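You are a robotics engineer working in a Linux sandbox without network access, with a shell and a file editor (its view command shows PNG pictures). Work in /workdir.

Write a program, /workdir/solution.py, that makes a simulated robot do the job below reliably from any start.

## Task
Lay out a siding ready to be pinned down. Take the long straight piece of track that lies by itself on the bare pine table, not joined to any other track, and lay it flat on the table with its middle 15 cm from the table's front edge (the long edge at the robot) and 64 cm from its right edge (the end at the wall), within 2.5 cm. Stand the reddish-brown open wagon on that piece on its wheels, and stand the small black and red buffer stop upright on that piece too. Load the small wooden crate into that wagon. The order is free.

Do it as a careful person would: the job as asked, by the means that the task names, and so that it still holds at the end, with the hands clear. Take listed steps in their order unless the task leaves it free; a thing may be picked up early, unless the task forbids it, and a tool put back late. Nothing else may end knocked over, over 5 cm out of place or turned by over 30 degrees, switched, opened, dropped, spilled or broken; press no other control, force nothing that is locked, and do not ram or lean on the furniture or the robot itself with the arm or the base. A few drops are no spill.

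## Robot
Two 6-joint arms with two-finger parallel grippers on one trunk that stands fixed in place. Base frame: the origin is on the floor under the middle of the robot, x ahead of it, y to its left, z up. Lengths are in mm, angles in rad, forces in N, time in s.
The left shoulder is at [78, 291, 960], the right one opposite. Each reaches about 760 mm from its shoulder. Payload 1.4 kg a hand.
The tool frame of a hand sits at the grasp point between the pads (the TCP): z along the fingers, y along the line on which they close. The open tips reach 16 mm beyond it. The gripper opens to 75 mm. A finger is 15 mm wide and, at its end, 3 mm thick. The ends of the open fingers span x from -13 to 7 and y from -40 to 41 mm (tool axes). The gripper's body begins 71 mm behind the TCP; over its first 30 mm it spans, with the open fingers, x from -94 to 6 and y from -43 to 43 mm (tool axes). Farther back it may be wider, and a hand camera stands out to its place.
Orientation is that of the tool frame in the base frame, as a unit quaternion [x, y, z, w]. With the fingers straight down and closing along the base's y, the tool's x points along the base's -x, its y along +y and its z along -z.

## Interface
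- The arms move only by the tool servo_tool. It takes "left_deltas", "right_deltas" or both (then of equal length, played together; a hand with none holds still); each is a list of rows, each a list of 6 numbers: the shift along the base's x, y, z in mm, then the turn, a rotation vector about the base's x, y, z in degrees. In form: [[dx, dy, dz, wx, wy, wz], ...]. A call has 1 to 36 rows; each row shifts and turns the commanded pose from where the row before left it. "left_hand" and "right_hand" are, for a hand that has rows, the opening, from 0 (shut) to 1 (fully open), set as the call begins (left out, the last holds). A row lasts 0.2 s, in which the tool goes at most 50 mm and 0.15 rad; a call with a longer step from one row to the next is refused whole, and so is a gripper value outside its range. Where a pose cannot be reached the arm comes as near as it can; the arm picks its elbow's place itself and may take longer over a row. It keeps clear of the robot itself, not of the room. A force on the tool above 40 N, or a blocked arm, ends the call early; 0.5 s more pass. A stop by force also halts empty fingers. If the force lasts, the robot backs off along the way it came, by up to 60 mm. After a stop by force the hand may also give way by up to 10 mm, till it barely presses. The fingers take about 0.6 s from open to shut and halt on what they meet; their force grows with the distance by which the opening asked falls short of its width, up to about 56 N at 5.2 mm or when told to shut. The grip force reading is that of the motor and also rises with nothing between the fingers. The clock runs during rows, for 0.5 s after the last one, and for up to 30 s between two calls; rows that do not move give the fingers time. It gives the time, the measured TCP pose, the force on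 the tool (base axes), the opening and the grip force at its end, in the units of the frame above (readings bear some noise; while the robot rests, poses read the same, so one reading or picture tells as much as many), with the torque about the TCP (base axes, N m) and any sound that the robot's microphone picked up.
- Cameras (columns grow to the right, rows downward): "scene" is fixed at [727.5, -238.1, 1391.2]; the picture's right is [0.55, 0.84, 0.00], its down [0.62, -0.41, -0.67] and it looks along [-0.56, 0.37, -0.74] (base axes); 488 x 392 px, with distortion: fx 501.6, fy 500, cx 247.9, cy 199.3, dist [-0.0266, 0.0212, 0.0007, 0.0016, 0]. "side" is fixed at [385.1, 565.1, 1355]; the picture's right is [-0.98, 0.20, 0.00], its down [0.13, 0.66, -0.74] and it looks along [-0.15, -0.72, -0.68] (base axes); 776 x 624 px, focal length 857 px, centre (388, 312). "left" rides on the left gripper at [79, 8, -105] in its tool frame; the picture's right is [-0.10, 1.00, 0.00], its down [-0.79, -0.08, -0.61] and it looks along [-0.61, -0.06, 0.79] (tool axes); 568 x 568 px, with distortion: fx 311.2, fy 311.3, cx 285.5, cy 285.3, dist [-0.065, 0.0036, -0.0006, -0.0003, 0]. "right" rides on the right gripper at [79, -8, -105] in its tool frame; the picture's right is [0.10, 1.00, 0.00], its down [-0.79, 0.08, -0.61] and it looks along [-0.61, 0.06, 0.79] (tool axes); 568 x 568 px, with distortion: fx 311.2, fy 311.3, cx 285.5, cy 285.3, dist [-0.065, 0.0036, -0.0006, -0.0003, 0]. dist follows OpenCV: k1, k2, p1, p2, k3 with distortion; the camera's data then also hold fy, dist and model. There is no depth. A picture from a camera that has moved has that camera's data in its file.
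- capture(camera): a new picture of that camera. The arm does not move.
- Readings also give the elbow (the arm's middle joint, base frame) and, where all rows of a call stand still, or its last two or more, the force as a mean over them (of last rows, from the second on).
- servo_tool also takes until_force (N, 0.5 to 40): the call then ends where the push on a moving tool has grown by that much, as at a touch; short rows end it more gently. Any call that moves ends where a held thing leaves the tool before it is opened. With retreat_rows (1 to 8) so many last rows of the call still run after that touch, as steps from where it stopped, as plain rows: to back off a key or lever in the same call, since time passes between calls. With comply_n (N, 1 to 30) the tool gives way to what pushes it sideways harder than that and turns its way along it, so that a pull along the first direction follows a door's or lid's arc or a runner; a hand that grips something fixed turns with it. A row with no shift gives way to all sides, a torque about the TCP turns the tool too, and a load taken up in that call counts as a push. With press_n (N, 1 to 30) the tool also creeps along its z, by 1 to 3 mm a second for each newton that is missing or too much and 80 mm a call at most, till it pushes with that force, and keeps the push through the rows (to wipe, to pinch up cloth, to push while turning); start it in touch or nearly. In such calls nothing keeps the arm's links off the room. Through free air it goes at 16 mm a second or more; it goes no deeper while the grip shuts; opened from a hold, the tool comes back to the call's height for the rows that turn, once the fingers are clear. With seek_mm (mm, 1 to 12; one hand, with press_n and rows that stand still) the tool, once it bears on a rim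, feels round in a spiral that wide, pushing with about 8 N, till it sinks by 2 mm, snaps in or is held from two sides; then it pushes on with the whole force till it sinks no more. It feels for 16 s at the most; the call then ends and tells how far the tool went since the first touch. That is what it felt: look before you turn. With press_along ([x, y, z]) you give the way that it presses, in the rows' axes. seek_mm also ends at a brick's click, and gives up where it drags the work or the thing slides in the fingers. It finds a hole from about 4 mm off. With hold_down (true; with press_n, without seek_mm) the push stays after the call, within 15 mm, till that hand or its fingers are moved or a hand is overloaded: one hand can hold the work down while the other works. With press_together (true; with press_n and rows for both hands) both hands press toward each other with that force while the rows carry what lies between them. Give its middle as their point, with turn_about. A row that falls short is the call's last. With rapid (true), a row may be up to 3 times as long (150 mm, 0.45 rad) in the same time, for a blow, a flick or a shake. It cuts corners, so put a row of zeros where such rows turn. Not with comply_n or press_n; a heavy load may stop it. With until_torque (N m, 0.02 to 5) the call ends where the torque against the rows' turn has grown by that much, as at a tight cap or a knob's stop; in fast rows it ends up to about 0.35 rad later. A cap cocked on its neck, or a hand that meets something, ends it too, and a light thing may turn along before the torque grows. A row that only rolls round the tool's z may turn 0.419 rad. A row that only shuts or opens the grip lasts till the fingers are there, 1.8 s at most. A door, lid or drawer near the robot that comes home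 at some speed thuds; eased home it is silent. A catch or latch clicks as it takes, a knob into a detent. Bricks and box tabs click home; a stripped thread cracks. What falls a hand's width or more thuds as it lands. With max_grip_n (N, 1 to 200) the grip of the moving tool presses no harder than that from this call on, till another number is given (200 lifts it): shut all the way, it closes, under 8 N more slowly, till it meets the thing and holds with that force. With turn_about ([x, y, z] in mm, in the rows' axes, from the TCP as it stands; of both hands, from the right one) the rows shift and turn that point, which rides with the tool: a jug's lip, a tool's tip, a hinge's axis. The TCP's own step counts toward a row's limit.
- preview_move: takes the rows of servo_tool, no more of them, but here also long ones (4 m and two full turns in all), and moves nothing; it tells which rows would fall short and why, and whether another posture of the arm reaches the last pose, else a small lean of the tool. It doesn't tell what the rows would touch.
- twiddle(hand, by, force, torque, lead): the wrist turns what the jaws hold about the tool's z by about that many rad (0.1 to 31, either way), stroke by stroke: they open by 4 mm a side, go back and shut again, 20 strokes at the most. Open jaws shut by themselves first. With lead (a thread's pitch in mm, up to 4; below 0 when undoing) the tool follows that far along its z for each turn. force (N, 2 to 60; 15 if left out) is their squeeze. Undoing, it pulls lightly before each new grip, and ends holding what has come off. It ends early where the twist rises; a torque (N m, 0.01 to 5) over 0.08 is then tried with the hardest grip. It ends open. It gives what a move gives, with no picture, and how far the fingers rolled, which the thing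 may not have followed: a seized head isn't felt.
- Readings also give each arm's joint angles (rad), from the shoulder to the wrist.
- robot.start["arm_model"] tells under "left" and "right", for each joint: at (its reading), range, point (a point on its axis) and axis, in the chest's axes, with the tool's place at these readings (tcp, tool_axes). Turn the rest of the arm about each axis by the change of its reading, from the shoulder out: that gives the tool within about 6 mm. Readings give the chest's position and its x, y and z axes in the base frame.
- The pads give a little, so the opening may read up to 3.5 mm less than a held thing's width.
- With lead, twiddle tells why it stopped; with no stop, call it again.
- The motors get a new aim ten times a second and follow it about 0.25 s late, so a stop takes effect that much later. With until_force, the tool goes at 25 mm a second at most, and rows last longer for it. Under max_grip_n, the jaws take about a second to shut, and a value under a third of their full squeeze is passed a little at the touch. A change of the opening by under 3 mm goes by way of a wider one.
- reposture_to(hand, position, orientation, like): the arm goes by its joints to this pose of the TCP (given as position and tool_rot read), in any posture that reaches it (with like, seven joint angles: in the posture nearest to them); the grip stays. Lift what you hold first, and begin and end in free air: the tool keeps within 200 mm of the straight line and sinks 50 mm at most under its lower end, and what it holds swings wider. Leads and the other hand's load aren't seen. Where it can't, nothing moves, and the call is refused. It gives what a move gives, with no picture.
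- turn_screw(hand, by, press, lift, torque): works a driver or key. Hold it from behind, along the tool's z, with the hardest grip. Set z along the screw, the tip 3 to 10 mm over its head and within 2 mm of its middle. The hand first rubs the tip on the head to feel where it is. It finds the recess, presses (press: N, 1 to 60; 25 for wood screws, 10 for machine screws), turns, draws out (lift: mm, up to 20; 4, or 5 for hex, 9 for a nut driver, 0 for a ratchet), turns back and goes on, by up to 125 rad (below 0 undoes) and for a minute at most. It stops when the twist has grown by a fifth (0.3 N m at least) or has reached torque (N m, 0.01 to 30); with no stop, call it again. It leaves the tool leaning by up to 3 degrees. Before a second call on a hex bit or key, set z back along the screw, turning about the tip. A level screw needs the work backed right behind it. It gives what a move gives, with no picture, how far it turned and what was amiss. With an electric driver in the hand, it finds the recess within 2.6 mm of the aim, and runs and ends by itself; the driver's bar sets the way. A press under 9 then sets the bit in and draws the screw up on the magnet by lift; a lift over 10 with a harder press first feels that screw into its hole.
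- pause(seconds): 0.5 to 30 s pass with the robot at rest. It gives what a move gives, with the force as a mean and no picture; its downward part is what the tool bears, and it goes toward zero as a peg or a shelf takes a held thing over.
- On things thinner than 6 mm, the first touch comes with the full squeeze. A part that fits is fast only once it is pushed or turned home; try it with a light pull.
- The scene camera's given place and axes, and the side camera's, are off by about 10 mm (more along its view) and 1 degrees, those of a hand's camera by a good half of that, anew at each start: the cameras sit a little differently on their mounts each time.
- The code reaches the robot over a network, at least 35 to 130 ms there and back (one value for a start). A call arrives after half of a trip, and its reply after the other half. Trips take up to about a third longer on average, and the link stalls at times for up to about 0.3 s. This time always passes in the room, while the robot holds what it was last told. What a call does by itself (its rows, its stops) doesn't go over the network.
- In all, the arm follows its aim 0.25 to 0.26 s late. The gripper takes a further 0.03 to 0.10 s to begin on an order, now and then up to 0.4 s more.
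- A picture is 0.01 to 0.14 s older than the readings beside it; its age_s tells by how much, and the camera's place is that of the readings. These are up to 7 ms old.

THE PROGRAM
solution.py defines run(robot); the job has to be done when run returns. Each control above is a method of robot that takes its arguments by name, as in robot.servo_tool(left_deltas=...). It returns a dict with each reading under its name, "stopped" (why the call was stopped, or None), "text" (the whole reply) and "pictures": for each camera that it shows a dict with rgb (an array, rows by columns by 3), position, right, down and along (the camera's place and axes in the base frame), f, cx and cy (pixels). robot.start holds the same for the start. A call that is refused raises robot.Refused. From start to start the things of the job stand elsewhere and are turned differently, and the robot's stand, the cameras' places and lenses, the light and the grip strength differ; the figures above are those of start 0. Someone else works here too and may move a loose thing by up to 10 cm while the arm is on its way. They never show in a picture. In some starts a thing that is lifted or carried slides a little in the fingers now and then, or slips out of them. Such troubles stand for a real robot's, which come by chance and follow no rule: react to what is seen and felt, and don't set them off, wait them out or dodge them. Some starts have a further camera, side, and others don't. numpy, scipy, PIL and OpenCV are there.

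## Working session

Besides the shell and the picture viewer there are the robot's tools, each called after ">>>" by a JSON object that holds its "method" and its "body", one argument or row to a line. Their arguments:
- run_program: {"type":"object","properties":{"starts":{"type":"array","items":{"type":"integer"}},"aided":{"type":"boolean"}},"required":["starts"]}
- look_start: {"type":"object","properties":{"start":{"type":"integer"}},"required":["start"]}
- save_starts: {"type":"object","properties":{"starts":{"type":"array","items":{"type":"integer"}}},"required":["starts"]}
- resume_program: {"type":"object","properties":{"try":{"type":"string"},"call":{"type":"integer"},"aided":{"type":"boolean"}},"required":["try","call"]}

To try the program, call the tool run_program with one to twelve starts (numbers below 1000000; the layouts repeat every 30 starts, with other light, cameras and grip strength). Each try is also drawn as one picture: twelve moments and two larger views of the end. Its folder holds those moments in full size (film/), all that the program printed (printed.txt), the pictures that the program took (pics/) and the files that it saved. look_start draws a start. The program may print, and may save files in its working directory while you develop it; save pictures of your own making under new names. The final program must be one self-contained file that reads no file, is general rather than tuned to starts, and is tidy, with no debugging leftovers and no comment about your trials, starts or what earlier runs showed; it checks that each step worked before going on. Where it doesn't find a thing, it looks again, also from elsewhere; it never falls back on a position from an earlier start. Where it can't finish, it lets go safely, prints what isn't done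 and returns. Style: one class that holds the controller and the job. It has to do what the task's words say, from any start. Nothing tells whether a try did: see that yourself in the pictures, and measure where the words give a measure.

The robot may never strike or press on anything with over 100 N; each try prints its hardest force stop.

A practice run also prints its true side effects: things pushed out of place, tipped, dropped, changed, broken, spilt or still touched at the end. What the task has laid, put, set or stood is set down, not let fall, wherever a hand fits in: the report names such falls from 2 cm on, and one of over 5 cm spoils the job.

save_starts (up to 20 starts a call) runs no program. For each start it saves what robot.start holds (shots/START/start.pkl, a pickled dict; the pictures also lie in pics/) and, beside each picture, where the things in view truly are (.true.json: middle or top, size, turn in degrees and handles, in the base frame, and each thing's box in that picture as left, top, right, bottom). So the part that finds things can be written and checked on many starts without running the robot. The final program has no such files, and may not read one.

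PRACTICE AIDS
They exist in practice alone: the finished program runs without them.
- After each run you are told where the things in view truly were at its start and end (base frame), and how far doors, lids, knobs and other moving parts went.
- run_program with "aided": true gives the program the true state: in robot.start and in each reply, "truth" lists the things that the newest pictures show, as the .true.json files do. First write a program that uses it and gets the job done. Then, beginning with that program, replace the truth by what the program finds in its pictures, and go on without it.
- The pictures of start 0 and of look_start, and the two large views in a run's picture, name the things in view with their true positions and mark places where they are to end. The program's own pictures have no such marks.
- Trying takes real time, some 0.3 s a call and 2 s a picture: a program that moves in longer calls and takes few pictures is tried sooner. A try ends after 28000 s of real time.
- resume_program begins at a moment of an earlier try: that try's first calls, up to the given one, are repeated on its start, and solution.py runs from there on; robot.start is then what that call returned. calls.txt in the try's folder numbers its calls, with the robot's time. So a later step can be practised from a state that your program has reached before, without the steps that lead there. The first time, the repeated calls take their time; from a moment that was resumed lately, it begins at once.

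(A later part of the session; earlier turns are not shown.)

```bash
cd /workdir; sed -n 1,480p solution.py
```

```text
"""Lay out a siding: track to its place, wagon and buffer stop on it, crate into the wagon.

Lengths are in mm, angles in degrees. Two frames are used throughout:
  table frame: x along the front edge to the right, y from that edge inward, z up from the top;
  hand frame: origin between the fingertips, x the way the camera looks, y along the closing
  line, z up the fingers.
The arms' readings are some degrees off, so each picture of a hand camera is first fitted to the
straight lines of the table. That tells where the hand truly is; the things are then measured in
the same picture.
"""
import cv2
import numpy as np
from scipy.spatial.transform import Rotation

GOAL_FROM_FRONT, GOAL_FROM_RIGHT = 150.0, 640.0
TABLE_HEIGHT, TOP_THICKNESS, BOARD_HEIGHT = 750.0, 30.0, 10.0
RAIL_HEIGHT, HALF_GAUGE, BED_HEIGHT = 5.2, 8.75, 17.0
TRACK_END = 167.0
BED_SIZE = np.array([32.0, 13.0])
FULL_GAP, HOVER, MIDDLE_EYE, HIGH_EYE = 75.0, 55.0, 165.0, 220.0
PARKING = dict(left=(230, 430, 950, 20, 6), right=(230, -430, 950, -20, 6))
LOOKOUTS = [(-130, 0, 5), (40, 0, 8), (-270, 0, 0), (90, 70, 5), (-90, 70, 0), (170, 0, 20), (0, -40, 5),
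            (-200, 40, 0)]
READING_ERROR = np.array([6.0, 6.0, 4.0, 3.0, 3.0, 3.0])
READING_DRIFT = np.array([4.0, 4.0, 3.0, 0.6, 0.6, 0.5])
JOINTS, LEAST_ELBOW, MOST_STRAIN = [0, 1, 3, 4, 5, 6], 26.0, 7.0
JOINT_PLAY = np.array([0.1, 0.5, 0.3, 0.25, 0.25, 0.22])
HAND_IN_TOOL = np.array([[-1.0, 0, 0, -1], [0, 1, 0, 0], [0, 0, -1, 16], [0, 0, 0, 1]])
FINGER_TIP = np.array([[-5.7, -0.2, 0.2], [-6.1, 2.3, 0.2], [5.5, -0.15, -0.2], [5.5, 1.6, 0],
                       [-6, 7, 25.9], [-6.2, 0, 26.3], [26.2, 0.35, 22.3]])
FINGER_ROOT = np.array([[-6, 7, 26], [-6, 0, 26], [26, 0, 22], [-6.5, 25, 63], [-6.5, 25, 78],
                        [-6.5, 0, 78], [65, 0, 56]])
HAND_HULL = np.array([[x, k * y, z] for x, y, z in ((-8, 26, 0), (26, 30, 0), (-8, 38, 65), (86, 50, 65),
                                                    (-113, 0, 101)) for k in (-1, 1)])
PLATE_FRONT, PLATE_HEIGHTS = 162.0, (30.0, 92.0)
PLATE_CLEARANCE = np.array([182.0, 872.0])
PLAIN_LEANS = [(back, 0) for back in (0, 8, 16, 24, 32, 39, -10)]
SIDE_LEANS = [(back, side) for back in (0, -12) for side in (-9, 9)]
EDGE_CONTRAST = dict(red=0.08, grey=0.07, tan=0.07, dark=0.06, solid=0.06, seam=0.04, rail=0.03,
                     blue=0.05, unyellow=0.035)
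ON_TABLE = np.array([1.0, 1, 0, 0, 0, 1])


class Trouble(Exception):
    """A step did not work."""


class Record:
    """Named values."""

    def __init__(self, **values):
        self.__dict__.update(values)


# ---------------------------------------------------------------- geometry

def turn(axis, degrees):
    """The 4x4 rotation about coordinate axis 0, 1 or 2."""
    i, j = (axis + 1) % 3, (axis + 2) % 3
    matrix = np.eye(4)
    matrix[i, i] = matrix[j, j] = np.cos(np.radians(degrees))
    matrix[j, i] = np.sin(np.radians(degrees))
    matrix[i, j] = -matrix[j, i]
    return matrix


def shift(x=0.0, y=0.0, z=0.0):
    matrix = np.eye(4)
    matrix[:3, 3] = x, y, z
    return matrix


def frame(pose):
    """The 4x4 frame of a pose (x, y, z, roll, pitch, yaw)."""
    return shift(*pose[:3]) @ turn(1, pose[4]) @ turn(0, pose[3]) @ turn(2, pose[5])


def pose_of(matrix):
    yaw, roll, pitch = Rotation.from_matrix(matrix[:3, :3]).as_euler("zxy", degrees=True)
    return np.r_[matrix[:3, 3], roll, pitch, yaw]


def hand_frame(x, y, z, heading=0.0, lean=0.0, roll=0.0):
    """A hand with its tips at x, y, z that looks along the heading and leans back and sideways."""
    return shift(x, y, z) @ turn(2, heading) @ turn(0, roll) @ turn(1, -lean)


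def carry(matrix, points):
    return points @ np.swapaxes(matrix[..., :3, :3], -1, -2) + matrix[..., None, :3, 3]


def difference(a, b):
    """The shift and the rotation vector that lead from frames b to frames a."""
    spin = Rotation.from_matrix(a[..., :3, :3] @ np.swapaxes(b[..., :3, :3], -1, -2))
    return np.concatenate([a[..., :3, 3] - b[..., :3, 3], spin.as_rotvec(degrees=True)], -1)


def displaced(frames, by):
    """Frames shifted, and turned about their own origins, by such a difference."""
    frames = frames.copy()
    frames[..., :3, 3] += by[:3]
    frames[..., :3, :3] = cv2.Rodrigues(np.radians(by[3:]))[0] @ frames[..., :3, :3]
    return frames


def box(x0, x1, y0, y1, z0, z1):
    return np.array([[x, y, z] for x in (x0, x1) for y in (y0, y1) for z in (z0, z1)], float)


def wrap(angle, period=360.0):
    return (angle + period / 2) % period - period / 2


def ramp(value, zero, one):
    return np.clip((value - zero) / (one - zero), 0, 1)


def finger(points, gap, side):
    return (points + [0, gap / 2, 0]) * [1, side, 1]


def adjust(blocks, residuals, scale):
    """Robust Gauss-Newton in place. A block is (values, their prior means, their prior spreads)."""
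    free = [(values, i, np.broadcast_to(mean, values.shape)[i], spread[i])
            for values, mean, spread in blocks for i in np.flatnonzero(spread)]
    for _ in range(3):
        error, slopes = residuals(), []
        for values, i, _, spread in free:
            values[i] += 1e-3 * spread
            slopes.append((residuals() - error) / 1e-3)
            values[i] -= 1e-3 * spread
        slopes = np.array(slopes)
        weighted = slopes * 0.25 / (1 + (error / scale) ** 2)
        pull = [(values[i] - mean) / spread for values, i, mean, spread in free]
        steps = np.linalg.solve(weighted @ slopes.T + np.eye(len(free)), weighted @ error + pull)
        for (values, i, _, spread), step in zip(free, steps):
            values[i] -= step * spread


# ---------------------------------------------------------------- kinematics

def make_arm(start, name):
    model, chest = start["arm_model"][name], np.array(start["chest position"], float)
    axes = np.array(model["axis"])[JOINTS]
    axes /= np.linalg.norm(axes, axis=1)[:, None]
    points = np.array(model["point"])[JOINTS] + chest
    twists = np.zeros((6, 4, 4))
    twists[:, :3, :3] = np.cross(np.eye(3), axes[:, None])
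    twists[:, :3, 3] = np.cross(points, axes)
    tool = shift(*(model["tcp"] + chest))
    tool[:3, :3] = Rotation.from_matrix(np.array(model["tool_axes"]).T).as_matrix()
    picture = start["pictures"][name]
    camera = shift(*picture["position"])
    camera[:3, :3] = Rotation.from_matrix(
        np.array([picture[axis] for axis in ("right", "down", "along")]).T).as_matrix()
    limits = np.degrees(model["range"])[JOINTS] + [7, -7]
    limits[2, 0] = LEAST_ELBOW
    return Record(name=name, axes=axes, points=points, twists=twists, rest=tool @ HAND_IN_TOOL,
                  home=np.degrees(model["at"])[JOINTS], limits=limits,
                  mount=np.linalg.inv(read_hand(start, name)) @ camera, mount_error=np.zeros(6),
                  offset=np.zeros(6), slack=np.zeros(6), side=np.zeros(6), strain=np.zeros(6),
                  looked_from=None, joints=None, reading=None, gap=FULL_GAP, shut=False, load=None,
                  parked=False, failed=[])


def read_hand(reply, name):
    tool = shift(*reply[name + "_position"])
    tool[:3, :3] = Rotation.from_quat(reply[name + "_tool_rot"]).as_matrix()
    return tool @ HAND_IN_TOOL


def forward(arm, joints):
    """The hand's frames (base frame) for rows of joint angles, and the frames of the links."""
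    angle = np.radians(joints - arm.home)[..., None, None]
    steps = np.eye(4) + np.sin(angle) * arm.twists + (1 - np.cos(angle)) * (arm.twists @ arm.twists)
    for i in range(1, 6):
        steps[..., i, :, :] = steps[..., i - 1, :, :] @ steps[..., i, :, :]
    return steps[..., 5, :, :] @ arm.rest, steps


def inverse(arm, goals, seed, rounds=25, beyond=0):
    """Joint angles for a stack of hand frames (base frame), and by how much they miss them.

    The joints keep clear of their ends; where that hinders, the hand leans to keep its place.
    """
    low, high = (arm.limits + [-beyond, beyond]).T
    joints = np.clip(np.broadcast_to(seed, (len(goals), 6)), low, high)
    for _ in range(rounds):
        hands, links = forward(arm, joints)
        axes = np.einsum("njab,jb->nja", links[..., :3, :3], arm.axes)
        points = np.einsum("njab,jb->nja", links[..., :3, :3], arm.points) + links[..., :3, 3]
        weight = 3.5 * np.eye(3) - 3.0 * axes[:, 1, :, None] * axes[:, 1, None, :]
        error = difference(goals, hands)
        error[:, 3:] = (weight @ error[:, 3:, None])[..., 0]
        slopes = np.dstack([np.radians(np.cross(axes, hands[:, None, :3, 3] - points)), axes @ weight])
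        normal, pull = slopes @ slopes.transpose(0, 2, 1) + 0.02 * np.eye(6), slopes @ error[..., None]
        for _ in range(3):
            step = np.linalg.solve(normal, pull)[..., 0]
            allowed = np.clip(joints + step, low, high) - joints
            excess = np.abs(allowed - step)
            stiff = 1e6 * (excess >= np.maximum(excess.max(1, keepdims=True), 0.01))
            if not stiff.any():
                break
            normal, pull = normal + stiff[..., None] * np.eye(6), pull + (stiff * allowed)[..., None]
        joints = joints + allowed / np.maximum(1, np.abs(allowed).max(1) / 20)[:, None]
    return joints, np.linalg.norm(error, axis=1)


# ---------------------------------------------------------------- pictures

def project(view, points):
    """Pixels of points given in the camera's frame."""
    depth = np.maximum(points[..., 2], 1.0)
    x, y = points[..., 0] / depth, points[..., 1] / depth
    r2 = np.minimum(x * x + y * y, 3.0)
    k1, k2, p1, p2, k3 = view.dist
    gain, near = 1 + r2 * (k1 + r2 * (k2 + r2 * k3)), r2 < 3
    return np.stack([x * gain + near * (2 * p1 * x * y + p2 * (r2 + 2 * x * x)),
                     y * gain + near * (2 * p2 * x * y + p1 * (r2 + 2 * y * y))],
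                    -1) * view.focal + view.centre


def sample(image, pixels, outside=0.0):
    """The image at a two-dimensional array of pixels."""
    return cv2.remap(image, np.clip(pixels, -1e4, 1e4).astype(np.float32), None, cv2.INTER_LINEAR,
                     borderMode=cv2.BORDER_CONSTANT, borderValue=outside)


def fill(image, points, value=1):
    hull = cv2.convexHull(np.rint(np.clip(points, -5e3, 5e3) * 16).astype(np.int32))
    cv2.fillConvexPoly(image, hull, value, shift=4)


def grow(mask, radius):
    return cv2.dilate(mask, cv2.getStructuringElement(cv2.MORPH_ELLIPSE, (2 * radius + 1,) * 2))


def colour_maps(rgb):
    """Maps to find edges in and maps of colour classes, all relative to the pine in the picture."""
    smooth = cv2.GaussianBlur(rgb.astype(np.float32), (0, 0), 0.7) + 5
    red, grey = np.log(smooth[..., 0] / smooth[..., 1]), np.log(smooth[..., 2] / smooth[..., 1])
    pine = (grey < min(-0.55, np.percentile(grey, 5) + 0.4)) & (red > 0.05) & (smooth[..., 0] > 45)
    if pine.sum() < 500:
        raise Trouble("the table is not in the picture")
    red, grey = red - np.median(red[pine]), grey - np.median(grey[pine])
    light = smooth / np.median(smooth[..., 0][pine])
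    tan, level, blue = grey + 2.5 * red, light[..., 0], light[..., 2].copy()
    edges = dict(red=red, grey=grey, tan=tan, dark=-level, seam=-np.log(smooth[..., 1]),
                 rail=blue, blue=blue, unyellow=blue - light[..., 1],
                 solid=cv2.morphologyEx(-level, cv2.MORPH_CLOSE, np.ones((9, 9))))
    glare = cv2.blur(np.where(grey < 0.45, tan, 0), (9, 9))
    glare = np.clip(cv2.morphologyEx(glare, cv2.MORPH_OPEN, np.ones((71, 71))), -0.1, 0.2)
    stripes = 1 - level / cv2.morphologyEx(level, cv2.MORPH_CLOSE, np.ones((13, 13)))
    bare = ramp(np.maximum(tan, grey) - glare, 0.32, 0.12)
    classes = dict(red=ramp(tan, 0.9, 1.3) * ramp(red, 0.1, 0.25),
                   dark=np.maximum(ramp(grey, 0.3, 0.55) * ramp(level, 0.6, 0.4) * ramp(red, 0.2, 0.05),
                                   ramp(level, 0.32, 0.22)),
                   tan=ramp(tan - glare, 0.1, 0.28) * ramp(tan, 0.75, 0.55) * ramp(red, -0.2, -0.1)
                   * ramp(level, 0.12, 0.2),
                   pine=bare, sleepers=np.maximum(1 - bare, ramp(stripes, 0.1, 0.3)))
    return edges, classes


def probe(view, to_camera, a, b, kind, radius, hidden):
    """Look for the edge a-b up to radius pixels beside its expected place.

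    A step has its high side on the right of a-b, seen from the camera. Gives the points of a-b
    that were found, their pixels and the normals there, or None.
    """
    points = a + np.linspace(0, 1, 400)[:, None] * (b - a)
    seen = carry(to_camera, points)
    pixels = project(view, seen)
    inside = (seen[:, 2] > 20) & (pixels > 4).all(1) & (pixels < view.size - 5).all(1)
    points, pixels = points[inside], pixels[inside]
    if len(points) < 3:
        return None
    along = np.gradient(pixels, axis=0)
    pace = np.linalg.norm(along, axis=1) + 1e-9
    length = np.cumsum(pace)
    if length[-1] < 2.5:
        return None
    inset = min(2, length[-1] / 3)
    stations = np.linspace(inset, length[-1] - inset, max(3, int(length[-1] / 3)))
    chosen = np.searchsorted(length, stations)
    points, pixels, along = points[chosen], pixels[chosen], (along / pace[:, None])[chosen]
    normal = along[:, ::-1] * [1, -1]
    offsets = np.arange(-radius - 3, radius + 3.01, 0.5)
    grid = pixels[:, None] + normal[:, None] * offsets[:, None]
    profile = sum(sample(view.edges[kind], grid + along[:, None] * k, np.nan) for k in (-1, 0, 1)) / 3
    if kind in ("seam", "rail"):
        response = profile[:, 6:-6] - (profile[:, :-12] + profile[:, 12:]) / 2
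        strength = profile[:, 6:-6] - np.maximum(profile[:, :-12], profile[:, 12:])
    else:
        response = strength = profile[:, 4:-8] - profile[:, 8:-4]
    offsets, rows = offsets[6:-6], np.arange(len(points))
    blind = np.isnan(response) | (sample(hidden, grid[:, 6:-6]) > 0)
    response, strength = np.where(blind, 0, response), np.where(blind, 0, strength)
    middle = np.zeros(len(rows))
    if radius > 3:
        ends, share = np.arange(0, len(offsets), 2), np.linspace(0, 1, len(rows))
        paths = np.rint(ends[:, None, None] * (1 - share) + ends[:, None] * share).astype(int)
        paths = paths.reshape(-1, len(rows))
        votes = cv2.blur(ramp(strength, 0, 3 * EDGE_CONTRAST[kind]).astype(np.float32), (3, 1))
        far = (offsets[paths[:, 0]] ** 2 + offsets[paths[:, -1]] ** 2) / radius ** 2
        middle = offsets[paths[(votes[rows, paths].sum(1) * (1 - 0.1 * far)).argmax()]]
    away = np.abs(offsets - middle[:, None]) / 3
    peak = np.clip((response * np.exp(-away ** 2 / 2) * (away <= 1)).argmax(1), 1, len(offsets) - 2)
    for _ in range(2):
        uphill = np.argmax([response[rows, peak + k] for k in (-1, 0, 1)], axis=0) - 1
        peak = np.clip(peak + uphill, 1, len(offsets) - 2)
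    before, top, after = (response[rows, peak + k] for k in (-1, 0, 1))
    good = ((strength[rows, peak] > EDGE_CONTRAST[kind]) & (top >= np.maximum(before, after))
            & ~blind[rows, peak - 1] & ~blind[rows, peak + 1])
    if good.sum() < max(2, 0.35 * (~blind[rows, peak]).sum()):
        return None
    found = offsets[peak] + 0.25 * (after - before) / np.maximum(2 * top - before - after, 1e-6)
    return points[good], (pixels + normal * found[:, None])[good], normal[good]


def outline(view, to_camera, corners):
    """The edges of a convex part that bound it in the picture, as pairs of corner numbers."""
    pixels = project(view, carry(to_camera, corners))
    hull = cv2.convexHull(pixels.astype(np.float32), returnPoints=False)[:, 0]
    return list(zip(hull, np.roll(hull, -1)))


# ---------------------------------------------------------------- the things

def make_body(name, lines=(), parts=(), **more):
    """Lines are (from, to, kind of edge); parts are (corners of a convex piece, its colour)."""
    lines = [(np.array(a, float), np.array(b, float), kind) for a, b, kind in lines]
    return Record(name=name, lines=lines, parts=parts, pose=np.zeros(6), held=False, known=False,
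                  placed=False, misses=0, **more)


def make_things():
    """Each has its origin under its middle. A grip is (x, tip height, heading, width, cost)."""
    rails = [((-TRACK_END, y, RAIL_HEIGHT), (TRACK_END, y, RAIL_HEIGHT), "rail")
             for y in (-HALF_GAUGE, HALF_GAUGE)]
    ends = [((k * TRACK_END, k * 13, 1), (k * TRACK_END, -k * 13, 1), "solid") for k in (-1, 1)]
    track = make_body(
        "track", rails + ends, [(box(-TRACK_END, TRACK_END, -15, 15, 0, 2), "sleepers")],
        size=(172.5, 15, RAIL_HEIGHT), period=180, force=30,
        grips=[(x, 0, heading, 30, abs(x) / 8) for x in (-25, 0, 25) for heading in (0, 180)])
    wagon = make_body(
        "wagon", (), [(box(-34.7, 34.7, -15.4, 15.4, 14.4, 27.1), "red")], size=(41, 16.5, 28),
        period=180, force=15,
        grips=[(x, 12, heading, 33, abs(x) / 5) for x in (-14, 0, 14) for heading in (0, 180)])
    stand = np.r_[box(-12.6, 13.9, -11.9, 11.9, 0, 3), [[-10.7, -10, 16], [-10.7, 10, 16]]]
    stop = make_body(
        "buffer stop", (), [(stand, "dark"), (box(-14, -10.7, -14.7, 14.7, 12.3, 16.4), "red")],
        size=(14, 15, 17), period=360, force=12,
        grips=[(-12.4, 8.5, heading, 30, 0) for heading in (0, 180)])
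    crate = make_body(
        "crate", (), [(box(-8.8, 8.8, -8.8, 8.8, 0, 16.3), "tan")], size=(9, 9, 16), period=90, force=12,
        grips=[(0, 10.3, heading, 18, 0) for heading in (0, 90, 180, 270)])
    return track, wagon, stop, crate


def footprint(thing):
    """Points all over the underside of a thing, in its own frame."""
    xs, ys = (np.linspace(-half, half, 2 + int(half / 4)) for half in thing.size[:2])
    return np.array([[x, y, 0] for x in xs for y in ys])


def finger_points(gap):
    """Points over the lower parts of the fingers, and the corners of camera and gripper."""
    points = [[x, y, z] for z, front, thick in ((0, 6, 2.5), (10, 15, 4.2), (22, 26, 6.5), (38, 45, 13))
              for x in np.linspace(-6, front, 2 + front // 10) for y in (0, thick * (x < 7))]
    return np.concatenate([finger(np.array(points), gap, side) for side in (-1, 1)]
                          + [box(-105, 93, -40, 40, 87, 87)])


def distance(points, thing, hollow=False):
    """How far points are from the box of a thing, below zero inside; the wagon may be hollow."""
    local = carry(np.linalg.inv(frame(thing.pose)), points)
    beyond = np.concatenate([np.abs(local[..., :2]), local[..., 2:]], -1) - thing.size
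    apart = np.linalg.norm(np.maximum(beyond, 0), axis=-1) + np.minimum(beyond.max(-1), 0)
    if hollow and thing.name == "wagon":
        to_wall = (BED_SIZE - np.abs(local[..., :2])).min(-1)
        apart = np.maximum(apart, np.minimum(to_wall, local[..., 2] - BED_HEIGHT))
    return apart


def lies(thing):
    """Whether a thing is known to lie somewhere, and not in a hand."""
    return thing.known and not thing.held


def relative(thing, other):
    """The pose of a thing in the frame of another."""
    return pose_of(np.linalg.inv(frame(other.pose)) @ frame(thing.pose))


class Siding:
    """The controller and the job."""

    def __init__(self, robot):
        self.robot = robot
        self.arms = self.left, self.right = [make_arm(robot.start, side) for side in ("left", "right")]
        self.things = self.track, self.wagon, self.stop, self.crate = make_things()
        self.table, self.goal, self.done = np.array([0.0, 0.0]), None, False
        self.front = make_body("front edge", [((-500, 0, 0), (900, 0, 0), "unyellow")])
        self.seam = make_body("plank seam", [((-500, 0, 0), (900, 0, 0), "seam")])
        self.board = make_body("board edge", [((-8, 0, 0), (-900, 0, 0), "blue")])
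        self.board_end = make_body("board end", [((0, 300, 0), (0, 8, 0), "blue")])
        self.right_edge = make_body("right edge", [((0, 10, 0), (0, 400, 0), "unyellow")])
        self.marks = [self.front, self.seam, self.board, self.board_end, self.right_edge]
        self.read(robot.start)

    # ------------------------------------------------------------ where the hands are

    def read(self, reply):
        for arm in self.arms:
            rough = np.degrees(reply[arm.name + "_joint angles"])[JOINTS]
            arm.reading = read_hand(reply, arm.name)
            arm.joints = inverse(arm, arm.reading[None], rough, 3, 20)[0][0]
            arm.gap = reply[arm.name + "_finger_gap"]

    def table_frame(self):
        """The table in the base frame, from its turn and the distance of its front edge."""
        return turn(2, self.table[0]) @ shift(0, self.table[1], TABLE_HEIGHT)

    def in_base(self, points):
        """The x and y in the base frame of points on the table."""
        table = self.table_frame()
        return points[..., :2] @ table[:2, :2].T + table[:2, 3]

    def from_base(self, *post):
        """A hand frame on the table, given by its place and heading in the base frame."""
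        return np.linalg.inv(self.table_frame()) @ hand_frame(*post)

    def hand(self, arm, view=None):
        """The hand's true frame on the table, now or when a picture was taken."""
        state = view or arm
        return np.linalg.inv(self.table_frame()) @ displaced(state.reading, arm.offset + state.slack)

    def as_read(self, arm, hands):
        """What the readings would be for true frames of the hand."""
        return displaced(self.table_frame() @ hands, -arm.offset - arm.slack)

    def aim_view(self, view):
        view.from_hand = np.linalg.inv(view.arm.mount) @ frame(view.arm.mount_error)
        view.from_table = view.from_hand @ np.linalg.inv(self.hand(view.arm, view))
        view.eye = np.linalg.inv(view.from_table)[:3, 3]

    @staticmethod
    def to_camera(view, body):
        return (view.from_hand if body.held else view.from_table) @ frame(body.pose)

    # ------------------------------------------------------------ fitting pictures

    def take(self, arm, picture=None):
        picture = picture or self.robot.capture(camera=arm.name)["pictures"][arm.name]
        edges, classes = colour_maps(picture["rgb"])
        view = Record(arm=arm, reading=arm.reading, slack=arm.slack.copy(), gap=arm.gap, edges=edges,
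                      classes=classes, size=np.array(picture["rgb"].shape[1::-1]), seen=[],
                      focal=np.array([picture["f"], picture.get("fy", picture["f"])]),
                      centre=np.array([picture["cx"], picture["cy"]]),
                      dist=picture.get("dist", [0.0] * 5))
        self.mask_hand(view)
        return view

    def mask_hand(self, view):
        """Mark what the gripper and its load hide."""
        self.aim_view(view)
        mask = np.zeros(view.size[::-1], np.uint8)
        rim = project(view, carry(view.from_hand, np.array([[-8, -70, 78], [-8, 70, 78]])))
        fill(mask, np.r_[rim, rim + [0, 1000]])
        for side in (-1, 1):
            for piece in (FINGER_TIP, FINGER_ROOT):
                fill(mask, project(view, carry(view.from_hand, finger(piece, view.gap, side))))
        view.gripper = grow(mask, 4)
        if view.arm.load:
            self.paint(view, mask, view.arm.load, 3)
        view.hidden = grow(mask, 4)

    def paint(self, view, mask, thing, margin):
        """Fill in the box of a thing, cut into slices since the lens bends long edges."""
        length, width, height = np.add(thing.size, margin)
```

>>> {"method": "run_program", "body": {
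  "starts": [120,123,126,129,132,135,138,141,144,147],
  "aided": false
}}

```text
start 120: the program ran to its end; ended at 287 s after 186 calls; force stops 0; side effects: none; picture: runs/032_start120/film.png
truly, at the start (base frame, mm): long straight track middle [339.0, 28.0, 752.0], turned -45.0 degrees; open wagon middle [420.0, 113.0, 766.0], turned 142.0 degrees; buffer stop middle [363.0, 188.0, 759.0], turned -77.0 degrees; model crate middle [463.0, -34.0, 758.0], turned 149.0 degrees; brown wagon bed top [420.0, 113.0, 767.0], turned 142.0 degrees; curved track middle [450.0, 341.0, 762.0], turned -22.0 degrees
truly, at the end (base frame, mm): long straight track middle [424.0, 56.0, 752.0], turned -45.0 degrees; open wagon middle [424.0, 54.0, 771.0], turned 135.0 degrees; buffer stop middle [502.0, -19.0, 763.0], turned -44.0 degrees; model crate middle [424.0, 54.0, 782.0], turned 133.0 degrees; brown wagon bed top [424.0, 54.0, 772.0], turned 135.0 degrees; curved track middle [450.0, 341.0, 762.0], turned -22.0 degrees
truly, parts that move: speed knob turns from 0 (shut) to 270 (open) degrees: 0 at the start, 0 to 0 on the way, 0 at the end; direction switch turns from -22 (shut) to 22 (open) degrees: -22 at the start, -22 to -22 on the way, -22 at the end; rear wheels turns from 0 (shut) to 360 (open) degrees: 6.8 at the start, 6.8 to 10.6 on the way, 10.6 at the end; front wheels turns from 0 (shut) to 360 (open) degrees: 9.3 at the start, 9.3 to 14.2 on the way, 14.2 at the end
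The siding is laid out.

start 123: the program ran to its end; ended at 328 s after 202 calls; force stops 0; side effects: none; picture: runs/032_start123/film.png
truly, at the start (base frame, mm): long straight track middle [375.0, -78.0, 752.0], turned -45.0 degrees; open wagon middle [432.0, -5.0, 766.0], turned -31.0 degrees; buffer stop middle [331.0, 45.0, 759.0], turned 108.0 degrees; model crate middle [532.0, -74.0, 758.0], turned -135.0 degrees; brown wagon bed top [432.0, -5.0, 767.0], turned -31.0 degrees; curved track middle [486.0, 235.0, 762.0], turned -22.0 degrees; long straight track middle [221.0, 433.0, 762.0], turned -45.0 degrees; pin hammer middle [712.0, 366.0, 768.0], turned -21.0 degrees
truly, at the end (base frame, mm): long straight track middle [453.0, -44.0, 752.0], turned -45.0 degrees; open wagon middle [422.0, -14.0, 771.0], turned -45.0 degrees; buffer stop middle [364.0, 45.0, 762.0], turned 134.0 degrees; model crate middle [424.0, -16.0, 782.0], turned -134.0 degrees; brown wagon bed top [422.0, -14.0, 772.0], turned -45.0 degrees; long straight track middle [221.0, 433.0, 762.0], turned -45.0 degrees; thin-nosed pliers middle [273.0, 623.0, 765.0], turned 17.0 degrees; pliers handle middle [272.0, 641.0, 765.0], turned to 11.0 degrees (shut 11.0, open 0.0); curved track middle [486.0, 235.0, 762.0], turned -22.0 degrees; curved track middle [22.0, 701.0, 762.0], turned -67.0 degrees; pin packet middle [490.0, 687.0, 765.0]
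truly, parts that move: pliers handle turns from 11 (shut) to 0 (open) degrees: 11 at the start, 11 to 11 on the way, 11 at the end; speed knob turns from 0 (shut) to 270 (open) degrees: 0 at the start, 0 to 0 on the way, 0 at the end; direction switch turns from -22 (shut) to 22 (open) degrees: -22 at the start, -22 to -22 on the way, -22 at the end; front wheels turns from 0 (shut) to 360 (open) degrees: 14.3 at the start, 14.3 to 21.5 on the way, 21.5 at the end; rear wheels turns from 0 (shut) to 360 (open) degrees: -4.9 at the start, -4.9 to -4.9 on the way, -4.9 at the end
The siding is laid out.

start 126: the program ran to its end; ended at 346 s after 223 calls; force stops 0; side effects: none; picture: runs/032_start126/film.png
truly, at the start (base frame, mm): long straight track middle [339.0, 28.0, 752.0], turned -45.0 degrees; open wagon middle [393.0, 119.0, 766.0], turned -18.0 degrees; buffer stop middle [266.0, 194.0, 759.0], turned -67.0 degrees; model crate middle [442.0, -6.0, 758.0], turned 51.0 degrees; brown wagon bed top [393.0, 119.0, 767.0], turned -18.0 degrees; curved track middle [451.0, 341.0, 762.0], turned -22.0 degrees; long straight track middle [185.0, 539.0, 762.0], turned -45.0 degrees; pin hammer middle [677.0, 472.0, 768.0], turned -21.0 degrees; track tester middle [718.0, 32.0, 758.0], turned -31.0 degrees
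truly, at the end (base frame, mm): long straight track middle [420.0, 62.0, 752.0], turned -45.0 degrees; open wagon middle [423.0, 58.0, 771.0], turned -45.0 degrees; buffer stop middle [500.0, -19.0, 762.0], turned -45.0 degrees; model crate middle [421.0, 59.0, 782.0], turned 46.0 degrees; brown wagon bed top [423.0, 58.0, 772.0], turned -45.0 degrees; long straight track middle [185.0, 539.0, 762.0], turned -45.0 degrees; curved track middle [451.0, 341.0, 762.0], turned -22.0 degrees
truly, parts that move: speed knob turns from 0 (shut) to 270 (open) degrees: 0 at the start, 0 to 0 on the way, 0 at the end; direction switch turns from -22 (shut) to 22 (open) degrees: -22 at the start, -22 to -22 on the way, -22 at the end; front wheels turns from 0 (shut) to 360 (open) degrees: -4.2 at the start, -4.2 to -1.6 on the way, -1.6 at the end; rear wheels turns from 0 (shut) to 360 (open) degrees: -20 at the start, -20 to -17.6 on the way, -17.6 at the end
Trouble: the load has slipped out of the fingers
The siding is laid out.

start 129: the program ran to its end; ended at 267 s after 160 calls; force stops 0; side effects: none; picture: runs/032_start129/film.png
truly, at the start (base frame, mm): long straight track middle [375.0, -78.0, 752.0], turned -45.0 degrees; open wagon middle [523.0, -45.0, 766.0], turned 147.0 degrees; buffer stop middle [310.0, 134.0, 759.0], turned 65.0 degrees; model crate middle [566.0, -21.0, 758.0], turned -135.0 degrees; brown wagon bed top [523.0, -45.0, 767.0], turned 147.0 degrees; curved track middle [486.0, 235.0, 762.0], turned -22.0 degrees; long straight track middle [221.0, 433.0, 762.0], turned -45.0 degrees
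truly, at the end (base frame, mm): long straight track middle [453.0, -45.0, 752.0], turned -45.0 degrees; open wagon middle [456.0, -48.0, 771.0], turned 135.0 degrees; buffer stop middle [362.0, 45.0, 762.0], turned 137.0 degrees; model crate middle [457.0, -50.0, 782.0], turned -134.0 degrees; brown wagon bed top [456.0, -48.0, 772.0], turned 135.0 degrees; long straight track middle [221.0, 433.0, 762.0], turned -45.0 degrees; model locomotive middle [146.0, 507.0, 791.0], turned -45.0 degrees; curved track middle [486.0, 235.0, 762.0], turned -22.0 degrees
truly, parts that move: speed knob turns from 0 (shut) to 270 (open) degrees: 0 at the start, 0 to 0 on the way, 0 at the end; direction switch turns from -22 (shut) to 22 (open) degrees: -22 at the start, -22 to -22 on the way, -22 at the end; front wheels turns from 0 (shut) to 360 (open) degrees: -19.6 at the start, -19.6 to -15.6 on the way, -15.6 at the end; rear wheels turns from 0 (shut) to 360 (open) degrees: -1.7 at the start, -16.4 to -1.7 on the way, -16.4 at the end
The siding is laid out.

start 132: the program ran to its end; ended at 294 s after 174 calls; force stops 0; side effects: none; picture: runs/032_start132/film.png
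truly, at the start (base frame, mm): long straight track middle [339.0, 28.0, 752.0], turned -45.0 degrees; open wagon middle [501.0, 2.0, 766.0], turned 111.0 degrees; buffer stop middle [346.0, 165.0, 759.0], turned -106.0 degrees; model crate middle [530.0, 84.0, 758.0], turned -151.0 degrees; brown wagon bed top [501.0, 2.0, 767.0], turned 111.0 degrees; curved track middle [450.0, 341.0, 762.0], turned -22.0 degrees; long straight track middle [185.0, 539.0, 762.0], turned -45.0 degrees; pin hammer middle [677.0, 473.0, 768.0], turned -21.0 degrees
truly, at the end (base frame, mm): long straight track middle [419.0, 61.0, 752.0], turned -45.0 degrees; open wagon middle [422.0, 58.0, 771.0], turned 135.0 degrees; buffer stop middle [497.0, -20.0, 763.0], turned -45.0 degrees; model crate middle [423.0, 60.0, 782.0], turned -133.0 degrees; brown wagon bed top [422.0, 58.0, 772.0], turned 135.0 degrees; long straight track middle [185.0, 539.0, 762.0], turned -45.0 degrees; model locomotive middle [111.0, 613.0, 791.0], turned -45.0 degrees; curved track middle [450.0, 341.0, 762.0], turned -22.0 degrees; pin hammer middle [677.0, 473.0, 768.0], turned -21.0 degrees
truly, parts that move: speed knob turns from 0 (shut) to 270 (open) degrees: 0 at the start, 0 to 0 on the way, 0 at the end; direction switch turns from -22 (shut) to 22 (open) degrees: -22 at the start, -22 to -22 on the way, -22 at the end; front wheels turns from 0 (shut) to 360 (open) degrees: -53.1 at the start, -53.1 to -42.5 on the way, -42.5 at the end; rear wheels turns from 0 (shut) to 360 (open) degrees: -14.2 at the start, -14.2 to -10.4 on the way, -10.4 at the end
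The siding is laid out.

start 135: the program ran to its end; ended at 283 s after 164 calls; force stops 0; side effects: none; picture: runs/032_start135/film.png
truly, at the start (base frame, mm): long straight track middle [375.0, -78.0, 752.0], turned -45.0 degrees; open wagon middle [418.0, 50.0, 766.0], turned 70.0 degrees; buffer stop middle [287.0, 211.0, 759.0], turned 37.0 degrees; model crate middle [588.0, -34.0, 758.0], turned -24.0 degrees; brown wagon bed top [418.0, 50.0, 767.0], turned 70.0 degrees; curved track middle [486.0, 235.0, 762.0], turned -22.0 degrees; long straight track middle [220.0, 433.0, 762.0], turned -45.0 degrees
truly, at the end (base frame, mm): long straight track middle [455.0, -43.0, 752.0], turned -45.0 degrees; open wagon middle [423.0, -11.0, 771.0], turned 135.0 degrees; buffer stop middle [366.0, 46.0, 762.0], turned -45.0 degrees; model crate middle [425.0, -13.0, 782.0], turned -46.0 degrees; brown wagon bed top [423.0, -11.0, 772.0], turned 135.0 degrees; long straight track middle [220.0, 433.0, 762.0], turned -45.0 degrees; model locomotive middle [146.0, 507.0, 791.0], turned -45.0 degrees; thin-nosed pliers middle [273.0, 624.0, 765.0], turned 17.0 degrees; pliers handle middle [272.0, 642.0, 765.0], turned to 11.0 degrees (shut 11.0, open 0.0); curved track middle [486.0, 235.0, 762.0], turned -22.0 degrees; curved track middle [21.0, 701.0, 762.0], turned -67.0 degrees; pin packet middle [489.0, 687.0, 765.0]; pin hammer middle [712.0, 367.0, 768.0], turned -21.0 degrees
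truly, parts that move: pliers handle turns from 11 (shut) to 0 (open) degrees: 11 at the start, 11 to 11 on the way, 11 at the end; speed knob turns from 0 (shut) to 270 (open) degrees: 0 at the start, 0 to 0 on the way, 0 at the end; direction switch turns from -22 (shut) to 22 (open) degrees: -22 at the start, -22 to -22 on the way, -22 at the end; rear wheels turns from 0 (shut) to 360 (open) degrees: 6.2 at the start, 6.2 to 6.2 on the way, 6.2 at the end
Trouble: the crate is not where it was
The siding is laid out.

start 138: the program ran to its end; ended at 350 s after 220 calls; force stops 0; side effects: none; picture: runs/032_start138/film.png
truly, at the start (base frame, mm): long straight track middle [339.0, -42.0, 752.0], turned -45.0 degrees; open wagon middle [417.0, -1.0, 766.0], turned -49.0 degrees; buffer stop middle [257.0, 124.0, 759.0], turned -1.0 degrees; model crate middle [464.0, -92.0, 758.0], turned -46.0 degrees; brown wagon bed top [417.0, -1.0, 767.0], turned -49.0 degrees; curved track middle [451.0, 270.0, 762.0], turned -22.0 degrees; speed knob middle [747.0, -218.0, 804.0], turned to 0.0 degrees (shut 0.0, open 270.0); track tester middle [718.0, -39.0, 758.0], turned -31.0 degrees; train controller middle [764.0, -226.0, 773.0], turned -45.0 degrees
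truly, at the end (base frame, mm): long straight track middle [417.0, -10.0, 752.0], turned -45.0 degrees; open wagon middle [420.0, -12.0, 771.0], turned -45.0 degrees; buffer stop middle [327.0, 81.0, 762.0], turned -44.0 degrees; model crate middle [419.0, -13.0, 782.0], turned -46.0 degrees; brown wagon bed top [420.0, -12.0, 772.0], turned -45.0 degrees; long straight track middle [185.0, 468.0, 762.0], turned -45.0 degrees; curved track middle [451.0, 270.0, 762.0], turned -22.0 degrees
truly, parts that move: speed knob turns from 0 (shut) to 270 (open) degrees: 0 at the start, 0 to 0 on the way, 0 at the end; direction switch turns from -22 (shut) to 22 (open) degrees: -22 at the start, -22 to -22 on the way, -22 at the end; front wheels turns from 0 (shut) to 360 (open) degrees: 6.6 at the start, 4.1 to 6.6 on the way, 4.1 at the end; rear wheels turns from 0 (shut) to 360 (open) degrees: -16.3 at the start, -16.6 to -16.3 on the way, -16.6 at the end
The siding is laid out.

start 141: the program ran to its end; ended at 254 s after 175 calls; force stops 0; side effects: none; picture: runs/032_start141/film.png
truly, at the start (base frame, mm): long straight track middle [375.0, -7.0, 752.0], turned -45.0 degrees; open wagon middle [425.0, 59.0, 766.0], turned -14.0 degrees; buffer stop middle [356.0, 199.0, 759.0], turned 146.0 degrees; model crate middle [593.0, 39.0, 758.0], turned 117.0 degrees; brown wagon bed top [425.0, 59.0, 767.0], turned -14.0 degrees; curved track middle [486.0, 305.0, 762.0], turned -22.0 degrees; long straight track middle [221.0, 503.0, 762.0], turned -45.0 degrees; pin hammer middle [712.0, 437.0, 768.0], turned -21.0 degrees; model locomotive middle [146.0, 578.0, 791.0], turned -45.0 degrees
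truly, at the end (base frame, mm): long straight track middle [456.0, 26.0, 752.0], turned -45.0 degrees; open wagon middle [460.0, 21.0, 771.0], turned -45.0 degrees; buffer stop middle [367.0, 114.0, 762.0], turned 135.0 degrees; model crate middle [461.0, 20.0, 782.0], turned 135.0 degrees; brown wagon bed top [460.0, 21.0, 772.0], turned -45.0 degrees; long straight track middle [221.0, 503.0, 762.0], turned -45.0 degrees; model locomotive middle [146.0, 578.0, 791.0], turned -45.0 degrees; thin-nosed pliers middle [273.0, 694.0, 765.0], turned 17.0 degrees; pliers handle middle [272.0, 712.0, 765.0], turned to 11.0 degrees (shut 11.0, open 0.0); curved track middle [486.0, 305.0, 762.0], turned -22.0 degrees; curved track middle [22.0, 772.0, 762.0], turned -67.0 degrees
truly, parts that move: pliers handle turns from 11 (shut) to 0 (open) degrees: 11 at the start, 11 to 11 on the way, 11 at the end; speed knob turns from 0 (shut) to 270 (open) degrees: 0 at the start, 0 to 0 on the way, 0 at the end; direction switch turns from -22 (shut) to 22 (open) degrees: -22 at the start, -22 to -22 on the way, -22 at the end; front wheels turns from 0 (shut) to 360 (open) degrees: -3.4 at the start, -3.4 to -0.9 on the way, -0.9 at the end; signal arm turns from 0 (shut) to 45 (open) degrees: -0 at the start, -0 to -0 on the way, -0 at the end
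The siding is laid out.

start 144: the program ran to its end; ended at 354 s after 209 calls; force stops 0; side effects: none; picture: runs/032_start144/film.png
truly, at the start (base frame, mm): long straight track middle [375.0, -78.0, 752.0], turned -45.0 degrees; open wagon middle [458.0, -74.0, 766.0], turned -142.0 degrees; buffer stop middle [405.0, 13.0, 759.0], turned 2.0 degrees; model crate middle [446.0, -21.0, 758.0], turned 150.0 degrees; brown wagon bed top [458.0, -74.0, 767.0], turned -142.0 degrees; curved track middle [486.0, 235.0, 762.0], turned -22.0 degrees; long straight track middle [221.0, 433.0, 762.0], turned -45.0 degrees
truly, at the end (base frame, mm): long straight track middle [460.0, -46.0, 752.0], turned -45.0 degrees; open wagon middle [408.0, 5.0, 771.0], turned -45.0 degrees; buffer stop middle [551.0, -139.0, 763.0], turned -42.0 degrees; model crate middle [410.0, 4.0, 782.0], turned 135.0 degrees; brown wagon bed top [408.0, 5.0, 772.0], turned -45.0 degrees; long straight track middle [221.0, 433.0, 762.0], turned -45.0 degrees; curved track middle [486.0, 235.0, 762.0], turned -22.0 degrees
truly, parts that move: speed knob turns from 0 (shut) to 270 (open) degrees: 0 at the start, 0 to 0 on the way, 0 at the end; direction switch turns from -22 (shut) to 22 (open) degrees: -22 at the start, -22 to -22 on the way, -22 at the end; front wheels turns from 0 (shut) to 360 (open) degrees: 0 at the start, 0 to 14.3 on the way, 5.8 at the end; rear wheels turns from 0 (shut) to 360 (open) degrees: 0 at the start, -20.5 to 0 on the way, -20.5 at the end
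The siding is laid out.

start 147: the program ran to its end; ended at 317 s after 211 calls; force stops 0; side effects: none; picture: runs/032_start147/film.png
truly, at the start (base frame, mm): long straight track middle [304.0, -7.0, 752.0], turned -45.0 degrees; open wagon middle [416.0, 66.0, 766.0], turned -179.0 degrees; buffer stop middle [327.0, 54.0, 759.0], turned -135.0 degrees; model crate middle [389.0, -25.0, 758.0], turned 65.0 degrees; brown wagon bed top [416.0, 66.0, 767.0], turned -179.0 degrees; curved track middle [415.0, 305.0, 762.0], turned -22.0 degrees; track tester middle [682.0, -4.0, 758.0], turned -31.0 degrees; speed knob middle [712.0, -183.0, 804.0], turned to 0.0 degrees (shut 0.0, open 270.0); long straight track middle [150.0, 503.0, 762.0], turned -45.0 degrees; train controller middle [728.0, -191.0, 773.0], turned -45.0 degrees
truly, at the end (base frame, mm): long straight track middle [385.0, 26.0, 752.0], turned -45.0 degrees; open wagon middle [386.0, 23.0, 771.0], turned 135.0 degrees; buffer stop middle [295.0, 116.0, 762.0], turned 134.0 degrees; model crate middle [386.0, 25.0, 782.0], turned 45.0 degrees; brown wagon bed top [386.0, 23.0, 772.0], turned 135.0 degrees; long straight track middle [150.0, 503.0, 762.0], turned -45.0 degrees; model locomotive middle [76.0, 578.0, 791.0], turned -45.0 degrees; curved track middle [415.0, 305.0, 762.0], turned -22.0 degrees; pin hammer middle [642.0, 437.0, 768.0], turned -21.0 degrees
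truly, parts that move: speed knob turns from 0 (shut) to 270 (open) degrees: 0 at the start, 0 to 0 on the way, 0 at the end; direction switch turns from -22 (shut) to 22 (open) degrees: -22 at the start, -22 to -22 on the way, -22 at the end; front wheels turns from 0 (shut) to 360 (open) degrees: 1.4 at the start, 1.4 to 1.4 on the way, 1.4 at the end; rear wheels turns from 0 (shut) to 360 (open) degrees: 1.3 at the start, 1.3 to 8.2 on the way, 8.2 at the end
The siding is laid out.
```

View /workdir/runs/032_start120/film.png

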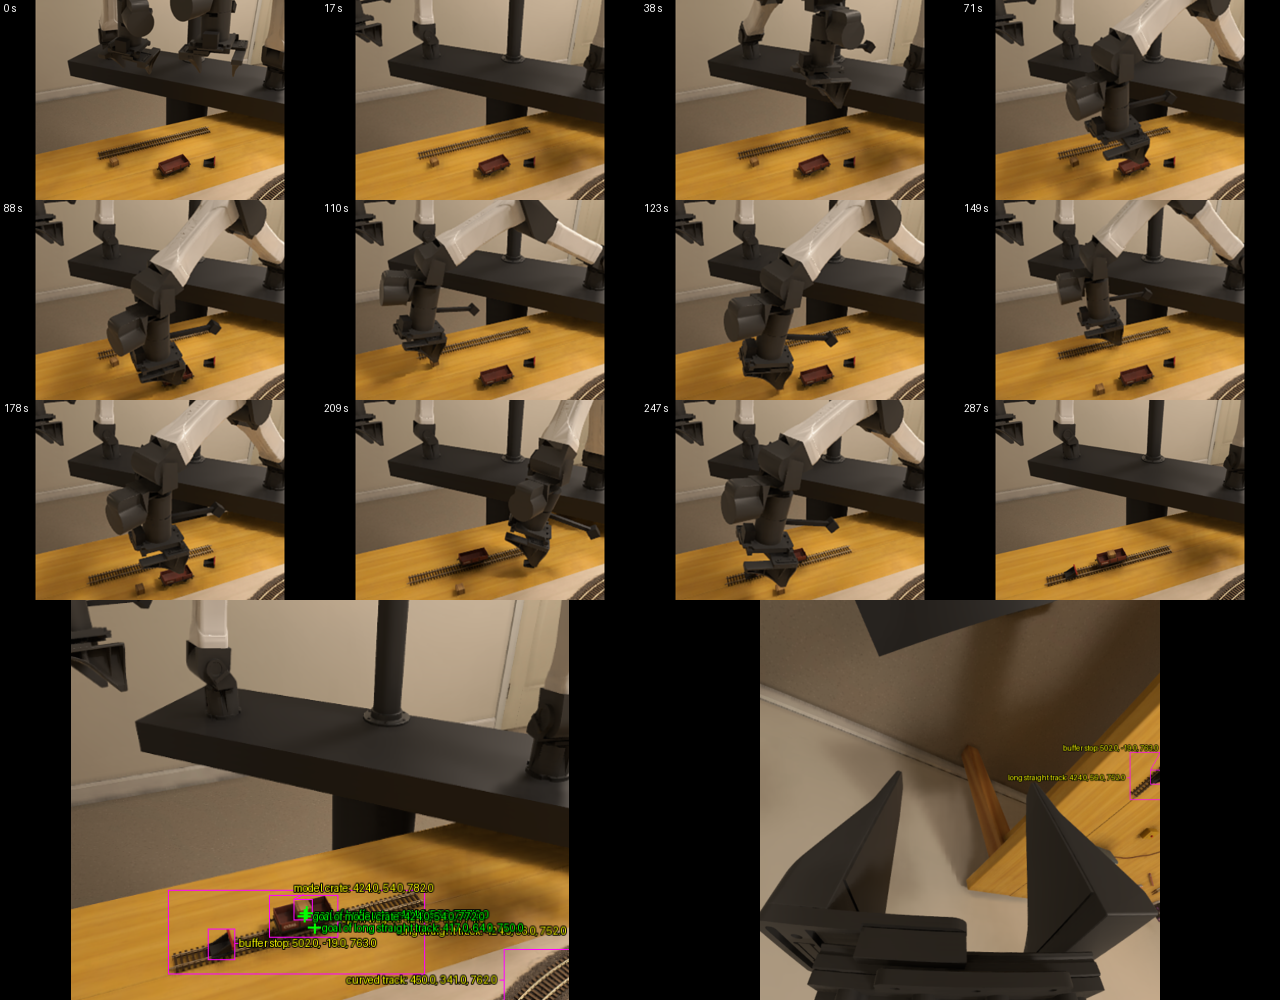

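View /workdir/runs/032_start126/film.png

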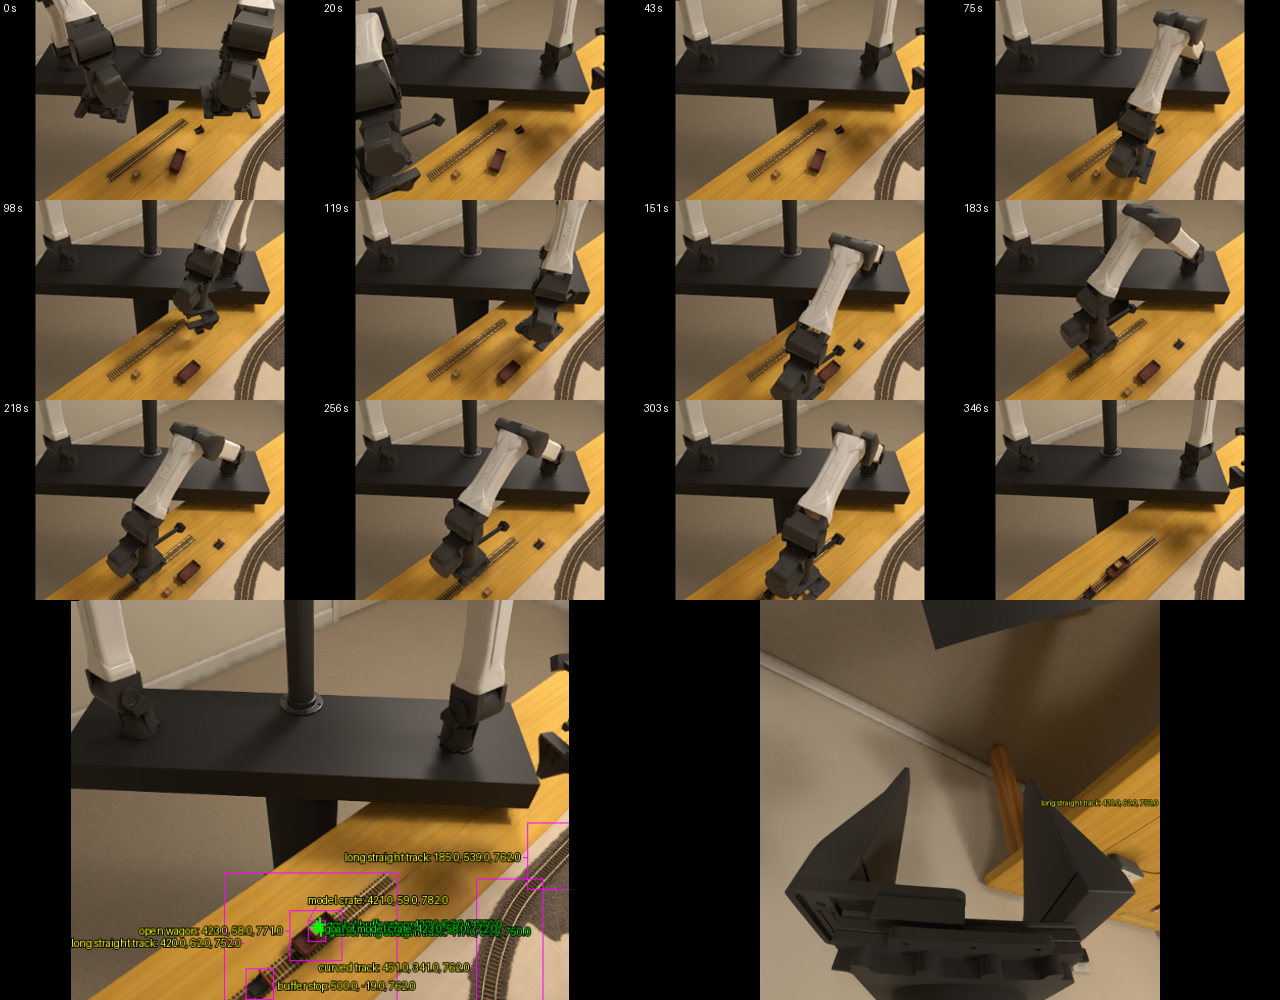

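```bash
cd /workdir/runs; ls 032_start120 032_start120/film; ls 032_start120/pics | tail -8; for d in 032_*; do echo $d; cat $d/printed.txt | tail -3 | cut -c1-200; done
```

```text
032_start120:
calls.txt
film
film.png
pics
printed.txt
solution.py

032_start120/film:
00_0s.png
01_17s.png
02_38s.png
03_71s.png
04_88s.png
05_110s.png
06_123s.png
07_149s.png
08_178s.png
09_209s.png
10_247s.png
11_287s.png
205_left.json
205_left.png
211_left.json
211_left.png
214_left.json
214_left.png
216_left.json
216_left.png
032_start120
The siding is laid out.
032_start123
The siding is laid out.
032_start126
Trouble: the load has slipped out of the fingers
The siding is laid out.
032_start129
The siding is laid out.
032_start132
The siding is laid out.
032_start135
Trouble: the crate is not where it was
The siding is laid out.
032_start138
The siding is laid out.
032_start141
The siding is laid out.
032_start144
The siding is laid out.
032_start147
The siding is laid out.
```

```bash
cd /workdir; cat > dev/ends.py <<'E'
import sys,glob,cv2,numpy as np
t=[]
for d in sorted(glob.glob('/workdir/runs/%s_*'%sys.argv[1])):
    im=cv2.imread(d+'/film.png')[600:1000,70:570].copy()
    cv2.putText(im,d.split('/')[-1],(5,20),0,0.6,(255,255,255),2)
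    t.append(im)
while len(t)%4: t.append(np.zeros_like(t[0]))
cv2.imwrite('/workdir/m.png',np.vstack([np.hstack(t[i:i+4]) for i in range(0,len(t),4)]))
E
python dev/ends.py 032
python - <<'E'
import numpy as np
D={120:((339,28),(424,56)),123:((375,-78),(453,-44)),126:((339,28),(420,62)),129:((375,-78),(453,-45)),132:((339,28),(419,61)),135:((375,-78),(455,-43)),138:((339,-42),(417,-10)),141:((375,-7),(456,26)),144:((375,-78),(460,-46)),147:((304,-7),(385,26))}
for k,(a,b) in D.items(): print(k, round(float(np.linalg.norm(np.add(a,(78,36))-b)),1))
E
```

```text
120 10.6
123 2.0
126 3.6
129 3.0
132 3.6
135 2.2
138 4.0
141 4.2
144 8.1
147 4.2
```

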